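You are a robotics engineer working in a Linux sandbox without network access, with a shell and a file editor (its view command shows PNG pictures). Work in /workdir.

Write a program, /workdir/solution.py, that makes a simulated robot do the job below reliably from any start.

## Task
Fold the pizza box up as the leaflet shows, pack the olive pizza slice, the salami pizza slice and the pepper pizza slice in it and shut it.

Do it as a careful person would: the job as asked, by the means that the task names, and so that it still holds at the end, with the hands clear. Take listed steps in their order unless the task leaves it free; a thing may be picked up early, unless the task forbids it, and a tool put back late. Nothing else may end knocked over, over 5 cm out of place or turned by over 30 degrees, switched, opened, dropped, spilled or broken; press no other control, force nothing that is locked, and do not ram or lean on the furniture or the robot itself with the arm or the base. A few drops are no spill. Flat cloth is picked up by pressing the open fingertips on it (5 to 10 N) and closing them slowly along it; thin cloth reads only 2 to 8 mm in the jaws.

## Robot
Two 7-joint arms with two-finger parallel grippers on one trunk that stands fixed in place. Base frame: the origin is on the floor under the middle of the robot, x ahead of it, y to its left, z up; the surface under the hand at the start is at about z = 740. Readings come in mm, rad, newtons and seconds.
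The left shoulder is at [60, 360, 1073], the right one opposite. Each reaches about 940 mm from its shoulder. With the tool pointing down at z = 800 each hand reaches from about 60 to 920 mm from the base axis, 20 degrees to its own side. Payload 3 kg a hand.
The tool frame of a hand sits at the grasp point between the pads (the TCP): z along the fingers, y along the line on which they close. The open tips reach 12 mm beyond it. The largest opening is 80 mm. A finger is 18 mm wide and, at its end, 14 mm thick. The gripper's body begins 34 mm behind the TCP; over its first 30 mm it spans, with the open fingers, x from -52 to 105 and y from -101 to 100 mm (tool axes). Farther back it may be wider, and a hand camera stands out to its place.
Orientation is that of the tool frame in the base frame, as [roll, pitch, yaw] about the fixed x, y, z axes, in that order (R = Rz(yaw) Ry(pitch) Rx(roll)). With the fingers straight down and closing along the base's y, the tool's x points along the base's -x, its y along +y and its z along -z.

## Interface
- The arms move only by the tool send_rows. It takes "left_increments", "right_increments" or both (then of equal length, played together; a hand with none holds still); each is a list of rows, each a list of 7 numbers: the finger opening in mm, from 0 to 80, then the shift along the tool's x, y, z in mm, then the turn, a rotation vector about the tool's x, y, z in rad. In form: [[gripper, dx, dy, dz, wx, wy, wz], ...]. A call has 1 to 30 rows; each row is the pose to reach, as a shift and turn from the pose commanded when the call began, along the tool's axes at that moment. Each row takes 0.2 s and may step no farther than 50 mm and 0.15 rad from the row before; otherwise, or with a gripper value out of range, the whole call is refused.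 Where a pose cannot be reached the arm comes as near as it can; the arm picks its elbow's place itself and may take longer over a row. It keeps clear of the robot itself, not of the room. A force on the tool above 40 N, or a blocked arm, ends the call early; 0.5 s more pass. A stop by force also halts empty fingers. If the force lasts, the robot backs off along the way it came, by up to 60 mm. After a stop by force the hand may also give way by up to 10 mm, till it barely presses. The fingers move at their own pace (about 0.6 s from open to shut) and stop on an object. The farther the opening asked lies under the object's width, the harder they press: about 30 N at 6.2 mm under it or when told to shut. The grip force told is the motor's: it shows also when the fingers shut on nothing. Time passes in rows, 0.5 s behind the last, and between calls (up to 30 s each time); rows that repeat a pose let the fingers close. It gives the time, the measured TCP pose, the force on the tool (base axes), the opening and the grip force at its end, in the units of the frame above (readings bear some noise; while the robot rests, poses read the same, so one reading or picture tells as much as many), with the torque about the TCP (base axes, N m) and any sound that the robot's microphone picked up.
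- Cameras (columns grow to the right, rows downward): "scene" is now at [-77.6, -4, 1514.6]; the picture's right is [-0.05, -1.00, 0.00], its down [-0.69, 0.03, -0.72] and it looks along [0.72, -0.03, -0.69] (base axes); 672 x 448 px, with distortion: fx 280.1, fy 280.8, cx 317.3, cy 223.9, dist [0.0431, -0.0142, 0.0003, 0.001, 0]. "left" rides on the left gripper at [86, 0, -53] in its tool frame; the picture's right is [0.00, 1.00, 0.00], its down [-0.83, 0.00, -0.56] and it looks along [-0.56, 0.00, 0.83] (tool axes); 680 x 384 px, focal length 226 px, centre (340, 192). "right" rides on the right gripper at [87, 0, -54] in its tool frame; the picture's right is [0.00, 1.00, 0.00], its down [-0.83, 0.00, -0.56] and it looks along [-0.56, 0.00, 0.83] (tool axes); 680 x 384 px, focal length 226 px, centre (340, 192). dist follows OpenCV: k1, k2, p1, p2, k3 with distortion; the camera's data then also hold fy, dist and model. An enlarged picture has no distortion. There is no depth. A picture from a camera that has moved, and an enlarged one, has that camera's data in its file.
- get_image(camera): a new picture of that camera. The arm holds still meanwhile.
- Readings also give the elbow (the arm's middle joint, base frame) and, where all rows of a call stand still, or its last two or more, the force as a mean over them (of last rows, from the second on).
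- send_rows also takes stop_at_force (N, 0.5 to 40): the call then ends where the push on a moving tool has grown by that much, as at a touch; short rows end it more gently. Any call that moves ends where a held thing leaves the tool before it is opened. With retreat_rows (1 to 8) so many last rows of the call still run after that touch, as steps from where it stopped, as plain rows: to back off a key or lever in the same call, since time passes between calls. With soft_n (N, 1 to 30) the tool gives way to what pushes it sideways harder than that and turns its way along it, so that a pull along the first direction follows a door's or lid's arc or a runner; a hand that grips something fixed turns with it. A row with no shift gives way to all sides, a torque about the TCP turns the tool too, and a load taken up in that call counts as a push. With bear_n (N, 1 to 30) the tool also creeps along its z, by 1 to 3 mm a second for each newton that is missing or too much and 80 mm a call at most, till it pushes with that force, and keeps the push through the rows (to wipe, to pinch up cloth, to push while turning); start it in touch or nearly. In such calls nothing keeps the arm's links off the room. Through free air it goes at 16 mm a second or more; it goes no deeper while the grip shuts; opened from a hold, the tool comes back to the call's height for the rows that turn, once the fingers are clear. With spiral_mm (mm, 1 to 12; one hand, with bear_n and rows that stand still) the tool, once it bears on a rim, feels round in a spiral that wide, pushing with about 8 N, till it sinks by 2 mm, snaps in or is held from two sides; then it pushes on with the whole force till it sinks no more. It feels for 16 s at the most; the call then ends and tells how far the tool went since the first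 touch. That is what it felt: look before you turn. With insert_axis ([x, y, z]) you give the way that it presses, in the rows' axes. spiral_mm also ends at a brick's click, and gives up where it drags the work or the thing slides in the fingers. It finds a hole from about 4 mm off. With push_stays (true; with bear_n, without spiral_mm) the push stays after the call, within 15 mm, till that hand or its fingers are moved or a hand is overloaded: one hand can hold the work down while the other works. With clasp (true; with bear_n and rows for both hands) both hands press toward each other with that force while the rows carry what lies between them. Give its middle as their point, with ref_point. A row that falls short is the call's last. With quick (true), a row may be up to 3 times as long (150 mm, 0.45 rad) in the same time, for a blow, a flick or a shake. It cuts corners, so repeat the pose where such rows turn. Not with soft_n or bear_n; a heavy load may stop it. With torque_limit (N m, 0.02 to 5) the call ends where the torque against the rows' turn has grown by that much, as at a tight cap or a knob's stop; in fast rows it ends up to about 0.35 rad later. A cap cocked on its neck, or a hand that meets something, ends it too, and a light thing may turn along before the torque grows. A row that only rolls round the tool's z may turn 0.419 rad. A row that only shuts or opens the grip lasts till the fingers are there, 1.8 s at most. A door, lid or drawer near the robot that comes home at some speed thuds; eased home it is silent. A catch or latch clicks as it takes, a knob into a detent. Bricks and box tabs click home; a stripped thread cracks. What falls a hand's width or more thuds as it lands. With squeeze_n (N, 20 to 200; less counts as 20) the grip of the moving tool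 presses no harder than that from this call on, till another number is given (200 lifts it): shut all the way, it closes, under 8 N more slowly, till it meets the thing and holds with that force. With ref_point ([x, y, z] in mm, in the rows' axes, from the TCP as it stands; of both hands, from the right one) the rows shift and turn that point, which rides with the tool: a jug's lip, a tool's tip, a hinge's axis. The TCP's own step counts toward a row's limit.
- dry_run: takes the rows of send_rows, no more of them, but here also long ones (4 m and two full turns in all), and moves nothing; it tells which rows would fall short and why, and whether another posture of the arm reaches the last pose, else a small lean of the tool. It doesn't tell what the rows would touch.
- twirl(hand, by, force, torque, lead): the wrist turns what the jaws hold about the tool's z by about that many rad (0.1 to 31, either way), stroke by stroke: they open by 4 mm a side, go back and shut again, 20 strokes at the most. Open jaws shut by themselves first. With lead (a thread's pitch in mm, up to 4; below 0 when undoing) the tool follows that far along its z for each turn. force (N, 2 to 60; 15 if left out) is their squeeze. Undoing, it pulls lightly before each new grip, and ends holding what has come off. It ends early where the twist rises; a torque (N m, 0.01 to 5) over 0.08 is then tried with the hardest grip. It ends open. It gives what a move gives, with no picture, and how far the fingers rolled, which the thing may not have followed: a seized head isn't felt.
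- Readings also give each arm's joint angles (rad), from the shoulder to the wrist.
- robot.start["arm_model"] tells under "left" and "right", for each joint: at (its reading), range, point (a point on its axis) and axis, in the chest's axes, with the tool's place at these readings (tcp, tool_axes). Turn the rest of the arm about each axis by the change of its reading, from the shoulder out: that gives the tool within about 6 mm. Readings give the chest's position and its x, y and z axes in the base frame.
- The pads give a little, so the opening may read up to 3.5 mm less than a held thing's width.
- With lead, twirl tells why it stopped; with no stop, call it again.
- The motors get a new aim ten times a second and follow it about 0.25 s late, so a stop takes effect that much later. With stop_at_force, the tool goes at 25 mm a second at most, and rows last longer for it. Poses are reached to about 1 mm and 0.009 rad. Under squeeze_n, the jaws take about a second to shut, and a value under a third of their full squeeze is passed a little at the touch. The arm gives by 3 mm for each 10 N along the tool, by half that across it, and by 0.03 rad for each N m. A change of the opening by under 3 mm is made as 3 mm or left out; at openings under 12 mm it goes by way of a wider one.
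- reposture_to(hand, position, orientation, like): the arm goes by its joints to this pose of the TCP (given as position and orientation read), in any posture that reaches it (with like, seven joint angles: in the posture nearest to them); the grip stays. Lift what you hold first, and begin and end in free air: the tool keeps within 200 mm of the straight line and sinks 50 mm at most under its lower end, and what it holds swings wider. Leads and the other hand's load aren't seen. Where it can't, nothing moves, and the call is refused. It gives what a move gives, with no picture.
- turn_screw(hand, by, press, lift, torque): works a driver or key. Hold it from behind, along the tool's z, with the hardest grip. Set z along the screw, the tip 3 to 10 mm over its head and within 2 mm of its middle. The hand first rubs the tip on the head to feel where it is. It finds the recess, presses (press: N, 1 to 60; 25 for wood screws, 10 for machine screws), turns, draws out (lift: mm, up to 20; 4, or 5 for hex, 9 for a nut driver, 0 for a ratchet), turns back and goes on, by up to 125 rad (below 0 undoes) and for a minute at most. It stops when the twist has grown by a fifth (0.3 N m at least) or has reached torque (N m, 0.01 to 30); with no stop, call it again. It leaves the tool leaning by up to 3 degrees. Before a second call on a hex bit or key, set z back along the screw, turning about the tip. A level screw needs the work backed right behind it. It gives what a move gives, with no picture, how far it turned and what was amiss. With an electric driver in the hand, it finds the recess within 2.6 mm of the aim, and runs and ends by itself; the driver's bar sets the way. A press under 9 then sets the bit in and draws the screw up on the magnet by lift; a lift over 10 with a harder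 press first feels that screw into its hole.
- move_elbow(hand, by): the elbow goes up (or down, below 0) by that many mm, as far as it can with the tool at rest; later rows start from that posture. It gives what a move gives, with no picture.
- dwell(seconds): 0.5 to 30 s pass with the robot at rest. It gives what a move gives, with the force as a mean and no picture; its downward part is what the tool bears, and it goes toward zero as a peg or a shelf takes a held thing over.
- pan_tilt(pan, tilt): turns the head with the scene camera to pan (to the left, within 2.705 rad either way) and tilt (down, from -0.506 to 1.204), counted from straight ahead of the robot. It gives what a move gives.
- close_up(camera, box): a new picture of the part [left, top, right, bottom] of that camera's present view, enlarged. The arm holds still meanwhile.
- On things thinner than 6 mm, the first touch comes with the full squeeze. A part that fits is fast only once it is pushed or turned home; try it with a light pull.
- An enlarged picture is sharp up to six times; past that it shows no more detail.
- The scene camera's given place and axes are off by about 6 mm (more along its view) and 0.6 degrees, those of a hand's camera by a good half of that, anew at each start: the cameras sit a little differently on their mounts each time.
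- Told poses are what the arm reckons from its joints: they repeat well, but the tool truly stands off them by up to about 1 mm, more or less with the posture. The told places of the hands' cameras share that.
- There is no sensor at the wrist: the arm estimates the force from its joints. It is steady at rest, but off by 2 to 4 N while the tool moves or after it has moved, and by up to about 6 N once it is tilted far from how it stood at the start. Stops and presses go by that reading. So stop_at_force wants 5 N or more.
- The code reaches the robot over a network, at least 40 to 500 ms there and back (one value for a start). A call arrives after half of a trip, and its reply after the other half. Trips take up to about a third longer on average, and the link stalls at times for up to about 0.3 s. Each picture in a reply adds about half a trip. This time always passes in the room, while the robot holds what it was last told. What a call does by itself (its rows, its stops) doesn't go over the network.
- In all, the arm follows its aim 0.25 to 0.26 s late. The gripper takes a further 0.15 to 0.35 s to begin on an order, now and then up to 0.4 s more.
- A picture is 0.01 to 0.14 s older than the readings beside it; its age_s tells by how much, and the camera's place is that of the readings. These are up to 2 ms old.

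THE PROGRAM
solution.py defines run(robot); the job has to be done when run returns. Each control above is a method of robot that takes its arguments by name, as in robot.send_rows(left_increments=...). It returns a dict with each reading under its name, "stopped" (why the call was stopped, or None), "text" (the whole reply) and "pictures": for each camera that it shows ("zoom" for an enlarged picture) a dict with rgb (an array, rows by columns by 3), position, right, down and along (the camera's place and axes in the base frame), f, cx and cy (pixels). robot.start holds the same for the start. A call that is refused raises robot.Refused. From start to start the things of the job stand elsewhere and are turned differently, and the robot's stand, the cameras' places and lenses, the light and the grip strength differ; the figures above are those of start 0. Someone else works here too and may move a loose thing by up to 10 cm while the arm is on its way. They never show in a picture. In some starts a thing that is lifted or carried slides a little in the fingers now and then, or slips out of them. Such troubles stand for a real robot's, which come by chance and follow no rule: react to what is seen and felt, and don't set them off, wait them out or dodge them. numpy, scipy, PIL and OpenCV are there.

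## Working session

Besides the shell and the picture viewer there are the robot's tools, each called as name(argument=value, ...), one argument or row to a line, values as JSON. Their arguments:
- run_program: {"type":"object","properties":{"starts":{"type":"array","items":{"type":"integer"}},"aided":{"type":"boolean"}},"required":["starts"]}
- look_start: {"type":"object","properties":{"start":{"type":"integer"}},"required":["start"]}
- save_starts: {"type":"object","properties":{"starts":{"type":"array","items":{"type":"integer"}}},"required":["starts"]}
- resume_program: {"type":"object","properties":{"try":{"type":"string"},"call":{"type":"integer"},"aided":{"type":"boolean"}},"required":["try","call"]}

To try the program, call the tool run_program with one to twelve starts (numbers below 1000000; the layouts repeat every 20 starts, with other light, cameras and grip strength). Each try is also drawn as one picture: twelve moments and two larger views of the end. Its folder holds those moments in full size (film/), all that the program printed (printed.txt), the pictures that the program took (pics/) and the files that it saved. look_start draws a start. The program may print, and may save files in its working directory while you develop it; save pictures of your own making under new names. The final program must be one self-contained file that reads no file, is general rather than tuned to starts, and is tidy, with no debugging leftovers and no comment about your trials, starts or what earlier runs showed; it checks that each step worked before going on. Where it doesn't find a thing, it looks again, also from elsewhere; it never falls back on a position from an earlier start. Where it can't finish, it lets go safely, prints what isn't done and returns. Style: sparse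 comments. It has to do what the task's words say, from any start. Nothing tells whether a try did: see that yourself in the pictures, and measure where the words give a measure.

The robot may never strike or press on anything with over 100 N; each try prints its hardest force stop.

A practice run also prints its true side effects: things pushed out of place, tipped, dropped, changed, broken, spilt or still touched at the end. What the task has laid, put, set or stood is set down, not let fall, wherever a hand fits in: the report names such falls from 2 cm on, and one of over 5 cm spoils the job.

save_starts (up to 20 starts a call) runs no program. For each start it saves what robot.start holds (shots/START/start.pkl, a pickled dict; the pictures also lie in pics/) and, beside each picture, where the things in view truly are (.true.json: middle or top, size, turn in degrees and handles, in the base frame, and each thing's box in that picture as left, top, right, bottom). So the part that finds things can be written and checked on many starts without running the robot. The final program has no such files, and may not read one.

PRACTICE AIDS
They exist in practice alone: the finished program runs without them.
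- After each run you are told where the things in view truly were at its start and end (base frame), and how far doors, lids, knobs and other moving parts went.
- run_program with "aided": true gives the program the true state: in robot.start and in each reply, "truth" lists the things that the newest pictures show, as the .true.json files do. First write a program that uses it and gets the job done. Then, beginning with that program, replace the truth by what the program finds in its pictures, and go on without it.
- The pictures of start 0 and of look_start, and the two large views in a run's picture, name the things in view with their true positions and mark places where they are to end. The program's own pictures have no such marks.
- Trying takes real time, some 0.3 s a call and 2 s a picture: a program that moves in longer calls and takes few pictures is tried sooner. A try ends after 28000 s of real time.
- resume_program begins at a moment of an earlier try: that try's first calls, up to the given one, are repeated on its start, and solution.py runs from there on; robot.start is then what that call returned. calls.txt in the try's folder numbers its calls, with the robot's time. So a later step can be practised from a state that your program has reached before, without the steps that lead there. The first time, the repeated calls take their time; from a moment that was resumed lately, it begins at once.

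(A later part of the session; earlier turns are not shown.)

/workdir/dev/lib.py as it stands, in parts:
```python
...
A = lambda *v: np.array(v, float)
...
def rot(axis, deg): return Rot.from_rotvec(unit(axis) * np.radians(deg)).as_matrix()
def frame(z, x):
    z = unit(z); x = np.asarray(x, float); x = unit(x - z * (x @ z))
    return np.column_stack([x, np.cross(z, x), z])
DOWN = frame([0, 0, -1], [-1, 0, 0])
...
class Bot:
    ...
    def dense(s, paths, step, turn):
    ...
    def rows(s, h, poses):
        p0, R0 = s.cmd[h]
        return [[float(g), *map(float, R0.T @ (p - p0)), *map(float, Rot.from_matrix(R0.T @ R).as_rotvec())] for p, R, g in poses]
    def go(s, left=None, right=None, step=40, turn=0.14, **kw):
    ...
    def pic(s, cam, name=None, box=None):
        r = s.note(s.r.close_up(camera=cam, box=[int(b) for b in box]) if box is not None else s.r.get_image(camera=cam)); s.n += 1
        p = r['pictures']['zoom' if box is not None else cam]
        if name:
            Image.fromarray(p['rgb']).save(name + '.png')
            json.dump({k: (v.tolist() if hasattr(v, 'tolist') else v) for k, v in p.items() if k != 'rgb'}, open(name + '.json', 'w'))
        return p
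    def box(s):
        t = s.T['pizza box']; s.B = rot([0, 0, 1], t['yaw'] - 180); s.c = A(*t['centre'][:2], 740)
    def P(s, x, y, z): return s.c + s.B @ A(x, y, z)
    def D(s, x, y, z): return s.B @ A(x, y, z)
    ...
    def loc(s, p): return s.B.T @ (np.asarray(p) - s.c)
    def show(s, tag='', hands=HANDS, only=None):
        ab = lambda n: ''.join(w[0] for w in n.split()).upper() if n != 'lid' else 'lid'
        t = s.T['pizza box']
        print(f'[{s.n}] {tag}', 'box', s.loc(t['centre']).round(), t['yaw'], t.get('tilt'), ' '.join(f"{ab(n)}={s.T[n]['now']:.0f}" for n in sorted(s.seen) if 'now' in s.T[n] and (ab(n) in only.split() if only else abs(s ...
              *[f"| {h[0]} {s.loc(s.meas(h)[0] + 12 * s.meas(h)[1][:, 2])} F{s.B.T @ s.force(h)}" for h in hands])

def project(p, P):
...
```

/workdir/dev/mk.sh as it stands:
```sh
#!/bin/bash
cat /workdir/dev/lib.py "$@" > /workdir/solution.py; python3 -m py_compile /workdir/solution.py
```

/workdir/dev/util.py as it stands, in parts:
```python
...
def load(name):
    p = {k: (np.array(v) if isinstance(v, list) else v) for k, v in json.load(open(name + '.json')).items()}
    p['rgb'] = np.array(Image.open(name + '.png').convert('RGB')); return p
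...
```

View /workdir/m.png

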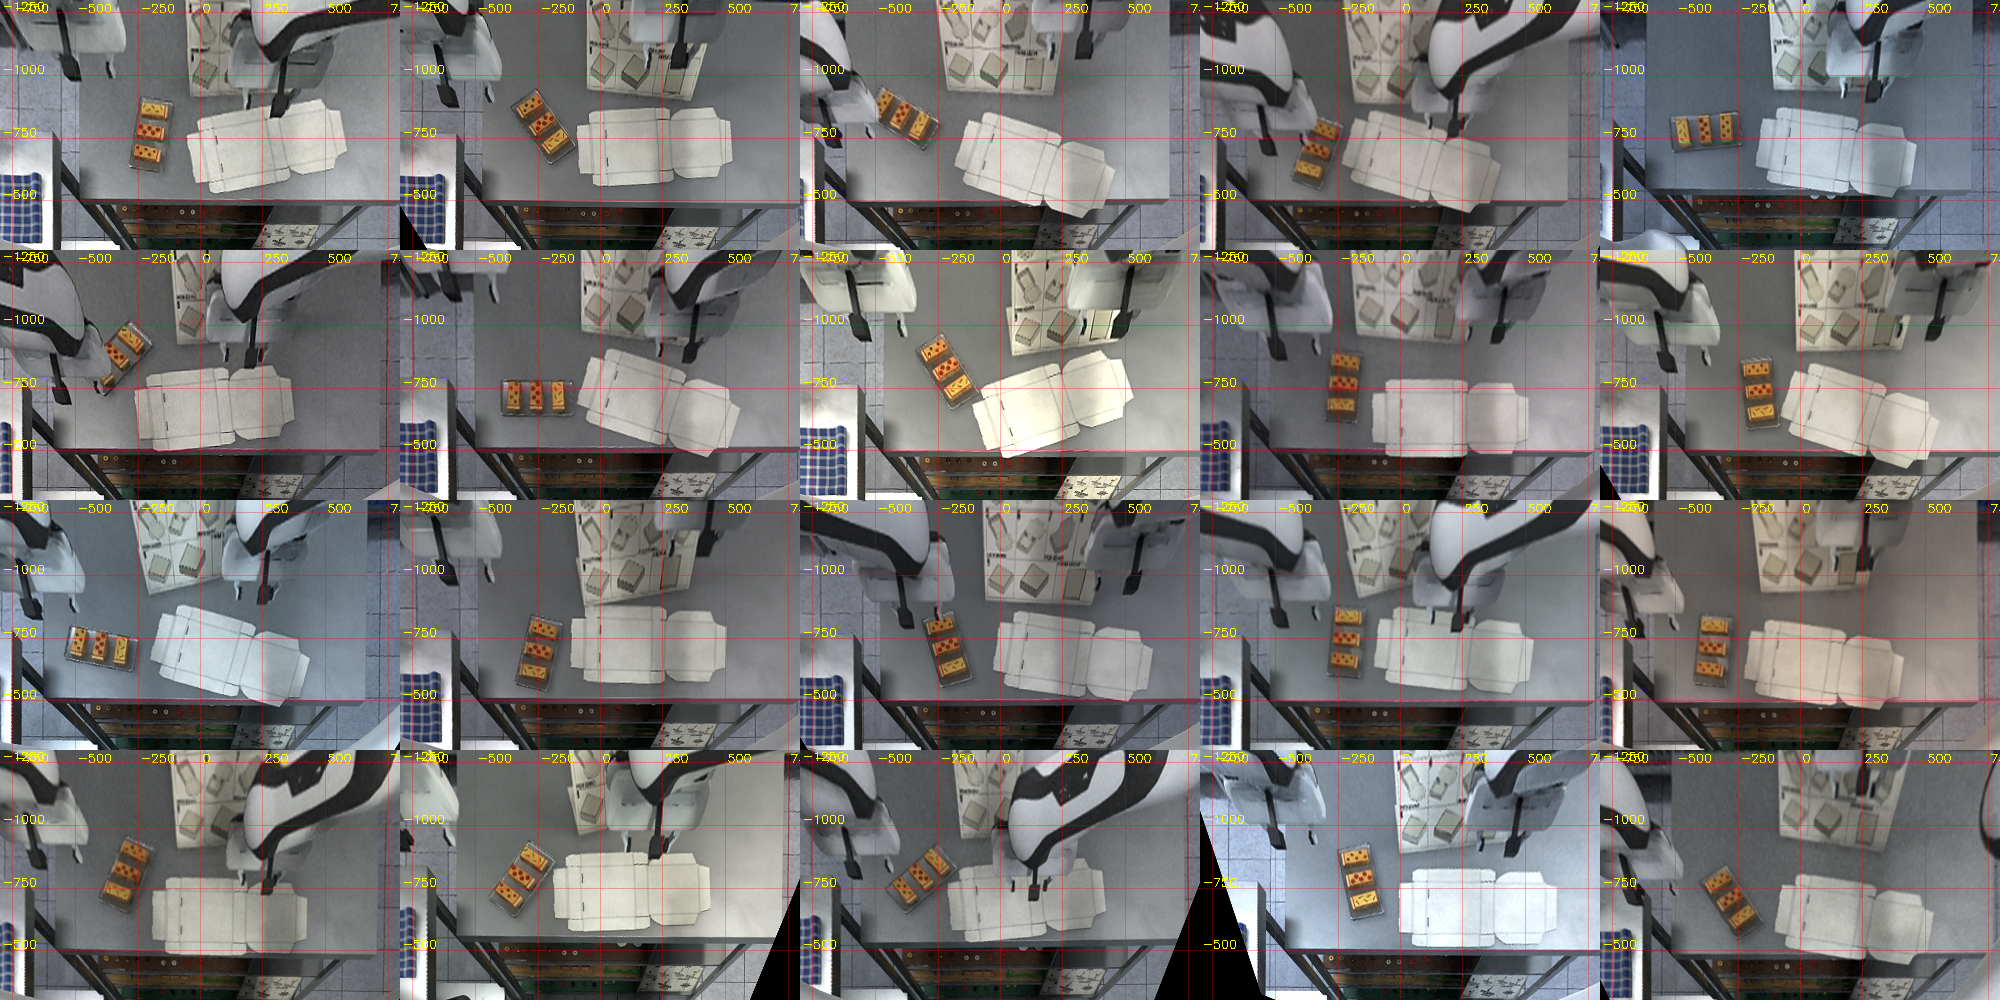

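```bash
cd /workdir
cat >> dev/lib.py <<'E'

def wall(s, a, y, t=0, r=38, cam=1, hx=101.5):
    Q = rot([0, 1, 0], -s * a); d = Q @ A(s, 0, 0)
    z = -d * np.cos(np.radians(t)) - A(0, 1, 0) * np.sin(np.radians(t))
    return A(s * hx, y, 1.5) + r * d, frame(z, A(0, cam, 0))
def probe(b, tag, **paths):
    d = b.dense(paths, 1e9, 1.0)
    try: t = b.r.dry_run(**{h + '_increments': b.rows(h, d[h]) for h in d})['text']
    except Exception as e: t = repr(e)
    t = ' '.join(l for l in t.split('\n') if not l.split(':')[0].endswith(('time_s', 'position', 'orientation', 'force', 'torque', 'gap', 'angles', 'elbow', 'axes', 'tilt')))
    print(tag, '>', t[:230])
E
cat > dev/e7.py <<'E'

def run(robot):
    b = Bot(robot); b.box(); b.B = np.eye(3)
    b.c = A(600, -160, 740); T = (0, 0, 0)
    W = lambda w, g=0: b.W(w[0], w[1], g, T)
    b.go(left=[W(wall(-1, 90, 200, r=200))], right=[W(wall(1, 90, -200, r=200, cam=-1))])
    for cx in (560, 580, 600):
      for a in (35, 15):
        b.c = A(cx, -160, 740)
        probe(b, f'near cx{cx} a{a}', left=[W(wall(-1, k, 60, r=r)) for k, r in ((90, 100), (60, 70), (a, 70), (a, 38))])
    b.c = A(600, -160, 740)
    for yl, yr in ((40, -40), (70, -70)):
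        for tl in (0, 20):
            RL = rot([0, 1, 0], -tl) @ DOWN
            probe(b, f'Lpush {yl} {tl}', left=[b.W((-130, yl, 100), RL, 0), b.W((-100, yl, 40), RL, 0), b.W((-55, yl, 20), RL, 0)], right=[W(wall(1, 90, yr, cam=-1, r=100)), W(wall(1, 90, yr, cam=-1))])
        for al in (90, 70):
            probe(b, f'Rpush {yl} {al}', right=[b.W((140, yr, 100), DOWN, 0), b.W((100, yr, 40), DOWN, 0), b.W((55, yr, 20), DOWN, 0)], left=[W(wall(-1, al, yl, r=100)), W(wall(-1, al, yl))])
E
dev/mk.sh dev/e7.py
```

```text
(no output)
```

run_program(
  starts=[15],
  aided=true,
)

```text
start 15: the program ran to its end; ended at 8 s after 15 calls; force stops 0; side effects: none; picture: runs/011_start15/film.png
truly, at the start (base frame, mm): pizza box middle [637.0, -25.0, 741.0], turned 180.0 degrees; olive pizza slice middle [870.0, 259.0, 753.0], turned 64.0 degrees; pizza box inside top [637.0, -26.0, 743.0], turned 180.0 degrees; salami pizza slice middle [792.0, 292.0, 753.0], turned 67.0 degrees; pepper pizza slice middle [715.0, 324.0, 753.0], turned 70.0 degrees; pizza box right back ear middle [509.0, -156.0, 741.0], turned to 0.0 degrees (shut 90.0, open 0.0); pizza box back wall middle [636.0, -157.0, 741.0], turned to -0.0 degrees (shut 90.0, open 0.0); pizza box right lid wing middle [519.0, -287.0, 741.0], turned to 0.0 degrees (shut 90.0, open 0.0); pizza box right side middle [509.0, -24.0, 741.0], turned to -0.0 degrees (shut 90.0, open 0.0); pizza box lid middle [636.0, -284.0, 741.0], turned to 0.0 degrees (shut 90.0, open 0.0); pizza box left back ear middle [763.0, -157.0, 741.0], turned to 0.0 degrees (shut 90.0, open 0.0); pizza box left lid wing middle [753.0, -288.0, 741.0], turned to 0.0 degrees (shut 90.0, open 0.0); pizza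 box inner wall middle [637.0, 165.0, 741.0], turned to 0.0 degrees (shut 90.0, open 0.0); pizza box lid flap middle [636.0, -406.0, 741.0], turned to 0.0 degrees (shut 90.0, open 0.0); pizza box left side middle [764.0, -25.0, 741.0], turned to 0.0 degrees (shut 90.0, open 0.0); pizza box right front ear middle [510.0, 108.0, 741.0], turned to -0.0 degrees (shut 90.0, open 0.0)
truly, at the end (base frame, mm): pizza box middle [637.0, -25.0, 741.0], turned 180.0 degrees; olive pizza slice middle [870.0, 259.0, 753.0], turned 64.0 degrees; pizza box inside top [637.0, -26.0, 743.0], turned 180.0 degrees; salami pizza slice middle [792.0, 292.0, 753.0], turned 67.0 degrees; pepper pizza slice middle [715.0, 324.0, 753.0], turned 70.0 degrees; pizza box right side middle [509.0, -24.0, 741.0], turned to -0.0 degrees (shut 90.0, open 0.0); pizza box right front ear middle [510.0, 108.0, 741.0], turned to -0.0 degrees (shut 90.0, open 0.0); pizza box lid flap middle [636.0, -406.0, 741.0], turned to 0.0 degrees (shut 90.0, open 0.0); pizza box left lid wing middle [753.0, -288.0, 741.0], turned to 0.0 degrees (shut 90.0, open 0.0); pizza box lid middle [636.0, -284.0, 741.0], turned to 0.0 degrees (shut 90.0, open 0.0); pizza box front wall middle [637.0, 108.0, 741.0], turned to -0.0 degrees (shut 90.0, open 0.0); pizza box wall top middle [637.0, 137.0, 741.0], turned to -0.0 degrees (shut 90.0, open 0.0); pizza box inner wall middle [637.0, 165.0, 741.0], turned to 0.0 degrees (shut 90.0, open 0.0); pizza box right lid wing middle [519.0, -287.0, 741.0], turned to 0.0 degrees (shut 90.0, open 0.0); pizza box right back ear middle [509.0, -156.0, 741.0], turned to 0.0 degrees (shut 90.0, open 0.0); pizza box left back ear middle [763.0, -157.0, 741.0], turned to 0.0 degrees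 (shut 90.0, open 0.0)
truly, parts that move: pizza box right back ear turns from 90 (shut) to 0 (open) degrees: 0 at the start, 0 to 0 on the way, 0 at the end; pizza box back wall turns from 90 (shut) to 0 (open) degrees: -0 at the start, -0 to -0 on the way, -0 at the end; pizza box right lid wing turns from 90 (shut) to 0 (open) degrees: 0 at the start, 0 to 0 on the way, 0 at the end; pizza box right side turns from 90 (shut) to 0 (open) degrees: -0 at the start, -0 to -0 on the way, -0 at the end; pizza box lid turns from 90 (shut) to 0 (open) degrees: 0 at the start, 0 to 0 on the way, 0 at the end; pizza box left back ear turns from 90 (shut) to 0 (open) degrees: 0 at the start, 0 to 0 on the way, 0 at the end; pizza box left lid wing turns from 90 (shut) to 0 (open) degrees: 0 at the start, 0 to 0 on the way, 0 at the end; pizza box inner wall turns from 90 (shut) to 0 (open) degrees: 0 at the start, 0 to 0 on the way, 0 at the end
near cx560 a35 > every row is in reach
near cx560 a15 > every row is in reach
near cx580 a35 > every row is in reach
near cx580 a15 > every row is in reach
near cx600 a35 > every row is in reach
near cx600 a15 > every row is in reach
Lpush 40 0 > left hand would fall short: row 3, 4 (row 3: the arm would meet the other arm; short by 55.0 mm and 0.0 rad; another posture of the arm reaches the last pose)
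Lpush 40 20 > every row is in reach
Rpush 40 90 > every row is in reach
Rpush 40 70 > every row is in reach
Lpush 70 0 > every row is in reach
Lpush 70 20 > every row is in reach
Rpush 70 90 > every row is in reach
Rpush 70 70 > every row is in reach
```

```bash
cd /workdir; python3 - <<'E'
s=open('/workdir/dev/lib.py').read()
s=s.replace("""        t = s.T['pizza box']; s.B = rot([0, 0, 1], t['yaw'] - 180); s.c = A(*t['centre'][:2], 740)
""","""        t = s.T['pizza box']; yaw = t['yaw'] - 180
        m = [(A(0, 0), t['centre'])] + [(A(*v), s.T[k]['pivot']) for k, v in (('right side', (-101.5, 0)), ('left side', (101.5, 0)), ('front wall', (0, 106.5)), ('back wall', (0, -106.5))) if k in s.seen]
        a = np.array([x[0] for x in m]); w = np.array([x[1][:2] for x in m])
        if len(m) > 3:
            a0, w0 = a - a.mean(0), w - w.mean(0); y2 = np.degrees(np.arctan2((a0[:, 0] * w0[:, 1] - a0[:, 1] * w0[:, 0]).sum(), (a0 * w0).sum()))
            yaw += ((y2 - yaw + 180) % 360 - 180) / 2
        s.B = rot([0, 0, 1], yaw); s.c = A(*(w.mean(0) - s.B[:2, :2] @ a.mean(0)), 740)
    def ck(s, name):
        import pickle
        pickle.dump({k: v for k, v in s.__dict__.items() if k not in ('r', 'last')}, open(f'ck_{name}.pkl', 'wb')); print(f'== checkpoint {name} after call {s.n}')
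    def restore(s, path):
        import pickle
        T, seen = s.T, s.seen; s.__dict__.update(pickle.load(open(path, 'rb'))); s.T.update(T)
    def snap(s, name, at=(0, 0, 30), w=110):
        p = s.r.start['pictures'].get('scene') if not hasattr(s, 'sc') else s.sc
        s.sc = {k: v for k, v in p.items() if k != 'rgb'}
        u, v = project(s.sc, s.P(*at))[0]; s.pic('scene', name, [u - w, v - w / 1.5, u + w, v + w / 1.5])
""")
open('/workdir/dev/lib.py','w').write(s)
E
cat > dev/main.py <<'E'

def run(robot):
    b = Bot(robot); todo = STAGES
    if RESUME:
        b.restore(f'/workdir/runs/{RESUME[0]}/ck_{RESUME[1]}.pkl')
    for f in todo:
        globals()[f](b); b.ck(f)
E
cat > dev/st.py <<'E'

O = (0, 0, 0)
EDGE = 503
def arc(a0, a1, d=8): return np.linspace(a0, a1, int(np.ceil(abs(a1 - a0) / d)) + 1)[1:]
def WW(b, w, g): return b.W(w[0], w[1], g, O)
def up(b, h, dz, g=None): return (b.cmd[h][0] + A(0, 0, dz), None, g)
def back(b, h, d, g=None): return (b.cmd[h][0] - d * b.cmd[h][1][:, 2], None, g)

def drag(b):
    b.box(); b.snap('a0')
    R = rot([0, 1, 0], -30) @ DOWN; at = (9, 0, 12)
    b.go(right=[b.W((0, -85, 150), R, 80, at), b.W((0, -85, 14), R, 80, at)])
    b.go(right=[b.W((0, -85, 0), R, 80, at)] * 2, step=5); b.show('press', ['right'])
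    b.c = A(EDGE + 108, -160, 740); b.B = np.eye(3)
    b.go(right=[b.W((0, -85, 0), R, 80, at)] * 3, step=12, turn=.03); b.show('dragged', ['right'])
    b.go(right=[up(b, 'right', 150)])
    b.snap('a1'); b.box()

def near(b):
    w = lambda a, g, r=38: WW(b, wall(-1, a, 60, r=r), g)
    b.go(left=[w(90, 70, 200), w(60, 70, 120), w(30, 70, 80)], right=[WW(b, wall(1, 90, -150, r=330, cam=-1), 80)])
    b.go(left=[w(30, 70), w(30, 70), w(30, 0), w(30, 0)], step=10); b.snap('b0'); b.show('pinched', ['left']); print(b.last['left_finger_gap'])
    b.go(left=[w(a, 0) for a in arc(30, 118, 6)]); b.show('118', ['left'])
    def lifted(a):
        p, R = wall(-1, a, 60); return b.W(p + A(0, 0, 25 * np.clip((85 - a) / 25, 0, 1)), R, 0, O)
    b.go(left=[lifted(a) for a in arc(118, 15, 6)]); b.snap('b1', (0, 0, 100)); b.show('tilted', ['left'])

def far(b):
    beta = b.T['pizza box']['tilt']; h = A(-101.5, 0, 26.5)
    def hand(beta, gam, g, r=38, h=h):
        p, R = wall(1, 90 - gam, -70, r=r, cam=-1)
        return b.W(h + rot([0, 1, 0], -beta) @ A(203, 0, 0) + p - A(101.5, 0, 1.5), R, g, O)
    edge = h + rot([0, 1, 0], -beta) @ A(253, 0, 0); gam = 20
    R = wall(1, 90 - gam, 0, cam=-1)[1]; p = edge + A(0, -70, 0)
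    b.go(right=[b.W(p, R, 80, (0, 0, 50)), b.W(p, R, 80, (0, 0, -10))] , step=20)
    b.go(right=[(None, None, 0)] * 2); b.snap('c0', (0, 0, 100)); b.show('far pinched'); print(b.last['right_finger_gap'])
    b.go(left=[(None, None, 70), back(b, 'left', 35, 70)]); b.show('released', ['right'])
    b.go(left=[WW(b, wall(-1, 30, 60, r=120), 60), WW(b, wall(-1, 70, 60, r=140), 60)])
    p0 = b.loc(b.cmd['right'][0]) + 38 * R[:, 2] - A(-101.5, -70, 1.5)
    r0, b0 = np.linalg.norm(p0), np.degrees(np.arctan2(p0[2], p0[0]))
    path = []
    for k in np.linspace(0, 1, 16)[1:]:
        hp = A(-101.5, -70, 1.5) + rot([0, 1, 0], -b0 * (1 - k)) @ A(r0 + (203 + 20 - r0) * min(1, 3 * k), 0, 0) + A(0, 0, 3 * k)
        Rk = wall(1, 90 - gam * (1 - k), 0, cam=-1)[1]
        path.append(b.W(hp, Rk, 0, (0, 0, 38)))
    b.go(right=path); b.snap('c1'); b.show('laid', ['right'])
    b.c = b.P(20, 0, 0)

def press(b, h, s, y, a0, a1, lean=0, hx=101.5, r=41):
    R = rot([0, 1, 0], s * lean) @ DOWN; at = (9 * s, 0, 12)
    def tip(a):
        t = np.radians(a - 90)
        if a < 90: return b.W((s * (hx + 50 * np.sin(-t) + 1.5), y, 34), R, 0, at)
        return b.W((s * (hx - r * np.sin(t) + 1.5 * np.cos(t)), y, 1.5 + r * np.cos(t) + 1.5 * np.sin(t)), R, 0, at)
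    return tip

def over(b):
    b.go(left=[WW(b, wall(-1, 75, 60, r=90), 60)])
    b.go(left=[WW(b, wall(-1, 75, 60), 60), (None, None, 0)], step=10)
    b.go(right=[(None, None, 70), back(b, 'right', 45, 70)], step=20); b.snap('d0'); b.show('far free')
    tip = press(b, 'right', 1, -60, 0, 0)
    p = tip(25)
    b.go(right=[(p[0] + A(0, 0, 45), p[1], 0), p], step=25)
    cur = 25
    for a in (135, 150, 160, 170, 180):
        b.go(right=[tip(k) for k in arc(cur, a)] + [tip(a)], step=8); b.show(f'press {a}')
        b.go(right=[tip(k) for k in arc(a, 55)], step=10); b.show('   free', []); cur = 55
        if b.T['left side']['now'] > 88: break
    b.snap('d1')
E
cat > dev/go.sh <<'E'
#!/bin/bash
# usage: go.sh "stage1 stage2" [rundir checkpoint]
cd /workdir
python3 - "$@" > dev/cfg.py <<'P'
import sys
print('STAGES =', sys.argv[1].split()); print('RESUME =', tuple(sys.argv[2:4]) or None)
P
dev/mk.sh dev/st.py dev/cfg.py dev/main.py
E
chmod +x dev/go.sh; dev/go.sh "drag near far over"
```

```text
(no output)
```

run_program(
  starts=[15],
  aided=true,
)

```text
start 15: the program ran to its end; ended at 93 s after 35 calls; force stops 0; side effects: pizza box right side is still touched; picture: runs/012_start15/film.png
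truly, at the start (base frame, mm): pizza box middle [637.0, -25.0, 741.0], turned 180.0 degrees; olive pizza slice middle [870.0, 259.0, 753.0], turned 64.0 degrees; pizza box inside top [637.0, -26.0, 743.0], turned 180.0 degrees; salami pizza slice middle [792.0, 292.0, 753.0], turned 67.0 degrees; pepper pizza slice middle [715.0, 324.0, 753.0], turned 70.0 degrees; pizza box right back ear middle [509.0, -156.0, 741.0], turned to 0.0 degrees (shut 90.0, open 0.0); pizza box back wall middle [636.0, -157.0, 741.0], turned to -0.0 degrees (shut 90.0, open 0.0); pizza box right lid wing middle [519.0, -287.0, 741.0], turned to 0.0 degrees (shut 90.0, open 0.0); pizza box right side middle [509.0, -24.0, 741.0], turned to -0.0 degrees (shut 90.0, open 0.0); pizza box lid middle [636.0, -284.0, 741.0], turned to 0.0 degrees (shut 90.0, open 0.0); pizza box left back ear middle [763.0, -157.0, 741.0], turned to 0.0 degrees (shut 90.0, open 0.0); pizza box left lid wing middle [753.0, -288.0, 741.0], turned to 0.0 degrees (shut 90.0, open 0.0); pizza box inner wall middle [637.0, 165.0, 741.0], turned to 0.0 degrees (shut 90.0, open 0.0); pizza box lid flap middle [636.0, -406.0, 741.0], turned to 0.0 degrees (shut 90.0, open 0.0); pizza box left side middle [764.0, -25.0, 741.0], turned to 0.0 degrees (shut 90.0, open 0.0); pizza box right front ear middle [510.0, 108.0, 741.0], turned to -0.0 degrees (shut 90.0, open 0.0)
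truly, at the end (base frame, mm): pizza box middle [667.0, -105.0, 742.0], turned 174.0 degrees; olive pizza slice middle [870.0, 259.0, 753.0], turned 64.0 degrees; pizza box inside top [667.0, -107.0, 743.0], turned 174.0 degrees; salami pizza slice middle [792.0, 292.0, 753.0], turned 67.0 degrees; pepper pizza slice middle [715.0, 324.0, 753.0], turned 70.0 degrees; pizza box left side middle [793.0, -118.0, 742.0], turned to 0.6 degrees (shut 90.0, open 0.0); pizza box right side middle [543.0, -93.0, 752.0], turned to 24.2 degrees (shut 90.0, open 0.0); pizza box right front ear middle [556.0, 39.0, 752.0], turned to -0.0 degrees (shut 90.0, open 0.0); pizza box left back ear middle [780.0, -249.0, 742.0], turned to 1.1 degrees (shut 90.0, open 0.0); pizza box front wall middle [680.0, 26.0, 742.0], turned to 0.0 degrees (shut 90.0, open 0.0); pizza box back wall middle [654.0, -237.0, 741.0], turned to -0.0 degrees (shut 90.0, open 0.0); pizza box left front ear middle [807.0, 14.0, 742.0], turned to 0.1 degrees (shut 90.0, open 0.0); pizza box wall top middle [683.0, 55.0, 742.0], turned to 0.1 degrees (shut 90.0, open 0.0); pizza box inner wall middle [686.0, 83.0, 742.0], turned to 0.1 degrees (shut 90.0, open 0.0); pizza box right back ear middle [530.0, -224.0, 752.0], turned to -0.0 degrees (shut 90.0, open 0.0); pizza box leaflet middle [1018.0, -107.0, 873.0], turned -85.0 degrees
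truly, parts that move: pizza box right back ear turns from 90 (shut) to 0 (open) degrees: 0 at the start, 0 to 0 on the way, -0 at the end; pizza box back wall turns from 90 (shut) to 0 (open) degrees: -0 at the start, -2.7 to -0 on the way, -0 at the end; pizza box right lid wing turns from 90 (shut) to 0 (open) degrees: 0 at the start, 0 to 0 on the way, 0 at the end; pizza box right side turns from 90 (shut) to 0 (open) degrees: -0 at the start, -0 to 117.6 on the way, 24.2 at the end; pizza box lid turns from 90 (shut) to 0 (open) degrees: 0 at the start, 0 to 0 on the way, 0 at the end; pizza box left back ear turns from 90 (shut) to 0 (open) degrees: 0 at the start, 0 to 1.2 on the way, 1.1 at the end; pizza box left lid wing turns from 90 (shut) to 0 (open) degrees: 0 at the start, 0 to 0.4 on the way, 0.4 at the end; pizza box inner wall turns from 90 (shut) to 0 (open) degrees: 0 at the start, 0 to 0.1 on the way, 0.1 at the end
[3] press box [0. 1. 1.] 180.0 0  | r [  7.7 -84.5   7.7] F[ 0.  -2.5  9.7]
[4] dragged box [13. 69.  2.] 180.0 0  | r [  8.3 -83.2   7.6] F[0.5 3.3 8.6]
== checkpoint drag after call 6
[9] pinched box [ 5. -1.  2.] 180.0 0 LS=1 RS=28 | l [-123.3   60.1   15.5] F[-2.1 -0.5  4.2]
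2.9
[10] 118 box [-0. -0.  1.] -180.0 0 LS=1 RS=118 | l [-87.7  59.5  29.1] F[-1.1  2.  10.7]
[12] tilted box [ 4.  2. 43.] -179.0 10 BW=-3 LS=1 RS=26 | l [-127.2   59.9   33.9] F[-2.9  0.5 -0.8]
== checkpoint near after call 12
   ! right hand out of reach, approached as far as the arm can: row 11 (row 11: the arm is stretched; short by 13.0 mm and 0.017 rad)
[15] far pinched box [ 5.  2. 40.] -179.0 9 BW=-3 LS=1 RS=24 | l [-126.9   59.9   33.4] F[-3.6  0.1  0.2] | r [151.2 -80.9 134.7] F[ 0.2 -0.4 -1.9]
0.0
[16] released box [4. 4. 2.] -179.0 0 LBE=1 RS=42 | r [151.2 -81.  134.4] F[ 0.2 -0.6 -1.6]
[19] laid box [4. 4. 2.] -179.0 0 LBE=1 RS=42 | r [121.8 -70.2  31.2] F[-0.   0.1  0.3]
== checkpoint far after call 19
[23] far free box [ 22. -13.   2.] 174.0 0 LBE=1 RS=24 | l [-108.2   60.    26.8] F[-1.9  1.5  0.4] | r [101.4 -70.7  74.8] F[-0.5  0.2 -0.1]
[25] press 135 box [ 22. -13.   2.] 174.0 0 LBE=1 RS=24 | l [-108.2   60.    26.9] F[-2.4  1.2  0.5] | r [ 82.7 -60.   31.3] F[ 0.8 -0.4  0.4]
[26]    free box [ 22. -13.   2.] 174.0 0 LBE=1 RS=24
[27] press 150 box [ 23. -13.   1.] 174.0 0 LBE=1 RS=24 | l [-108.2   59.9   27. ] F[-2.4  1.1  0.4] | r [ 75.5 -60.2  23.2] F[-0.4  0.3  1. ]
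[28]    free box [ 23. -13.   1.] 174.0 0 LBE=1 RS=24
[29] press 160 box [ 23. -13.   2.] 174.0 0 LBE=1 RS=24 | l [-108.2   60.    27. ] F[-2.2  0.9  0.6] | r [ 72.6 -60.2  17.1] F[ 0. -1.  0.]
[30]    free box [ 23. -13.   1.] 174.0 0 LBE=1 RS=24
[31] press 170 box [ 23. -13.   2.] 174.0 0 LBE=1 RS=24 | l [-108.2   60.    27. ] F[-2.4  1.1  0.7] | r [ 70.1 -60.3  10.7] F[-0.7  0.2  0.2]
[32]    free box [ 23. -13.   2.] 174.0 0 LBE=1 RS=24
[33] press 180 box [ 23. -13.   2.] 174.0 0 LBE=1 RS=24 | l [-108.2   60.    27. ] F[-2.6  1.   0.5] | r [ 68.9 -60.9   3.5] F[0.1 0.5 1.5]
[34]    free box [ 23. -13.   2.] 174.0 0 LBE=1 RS=24
== checkpoint over after call 35
```

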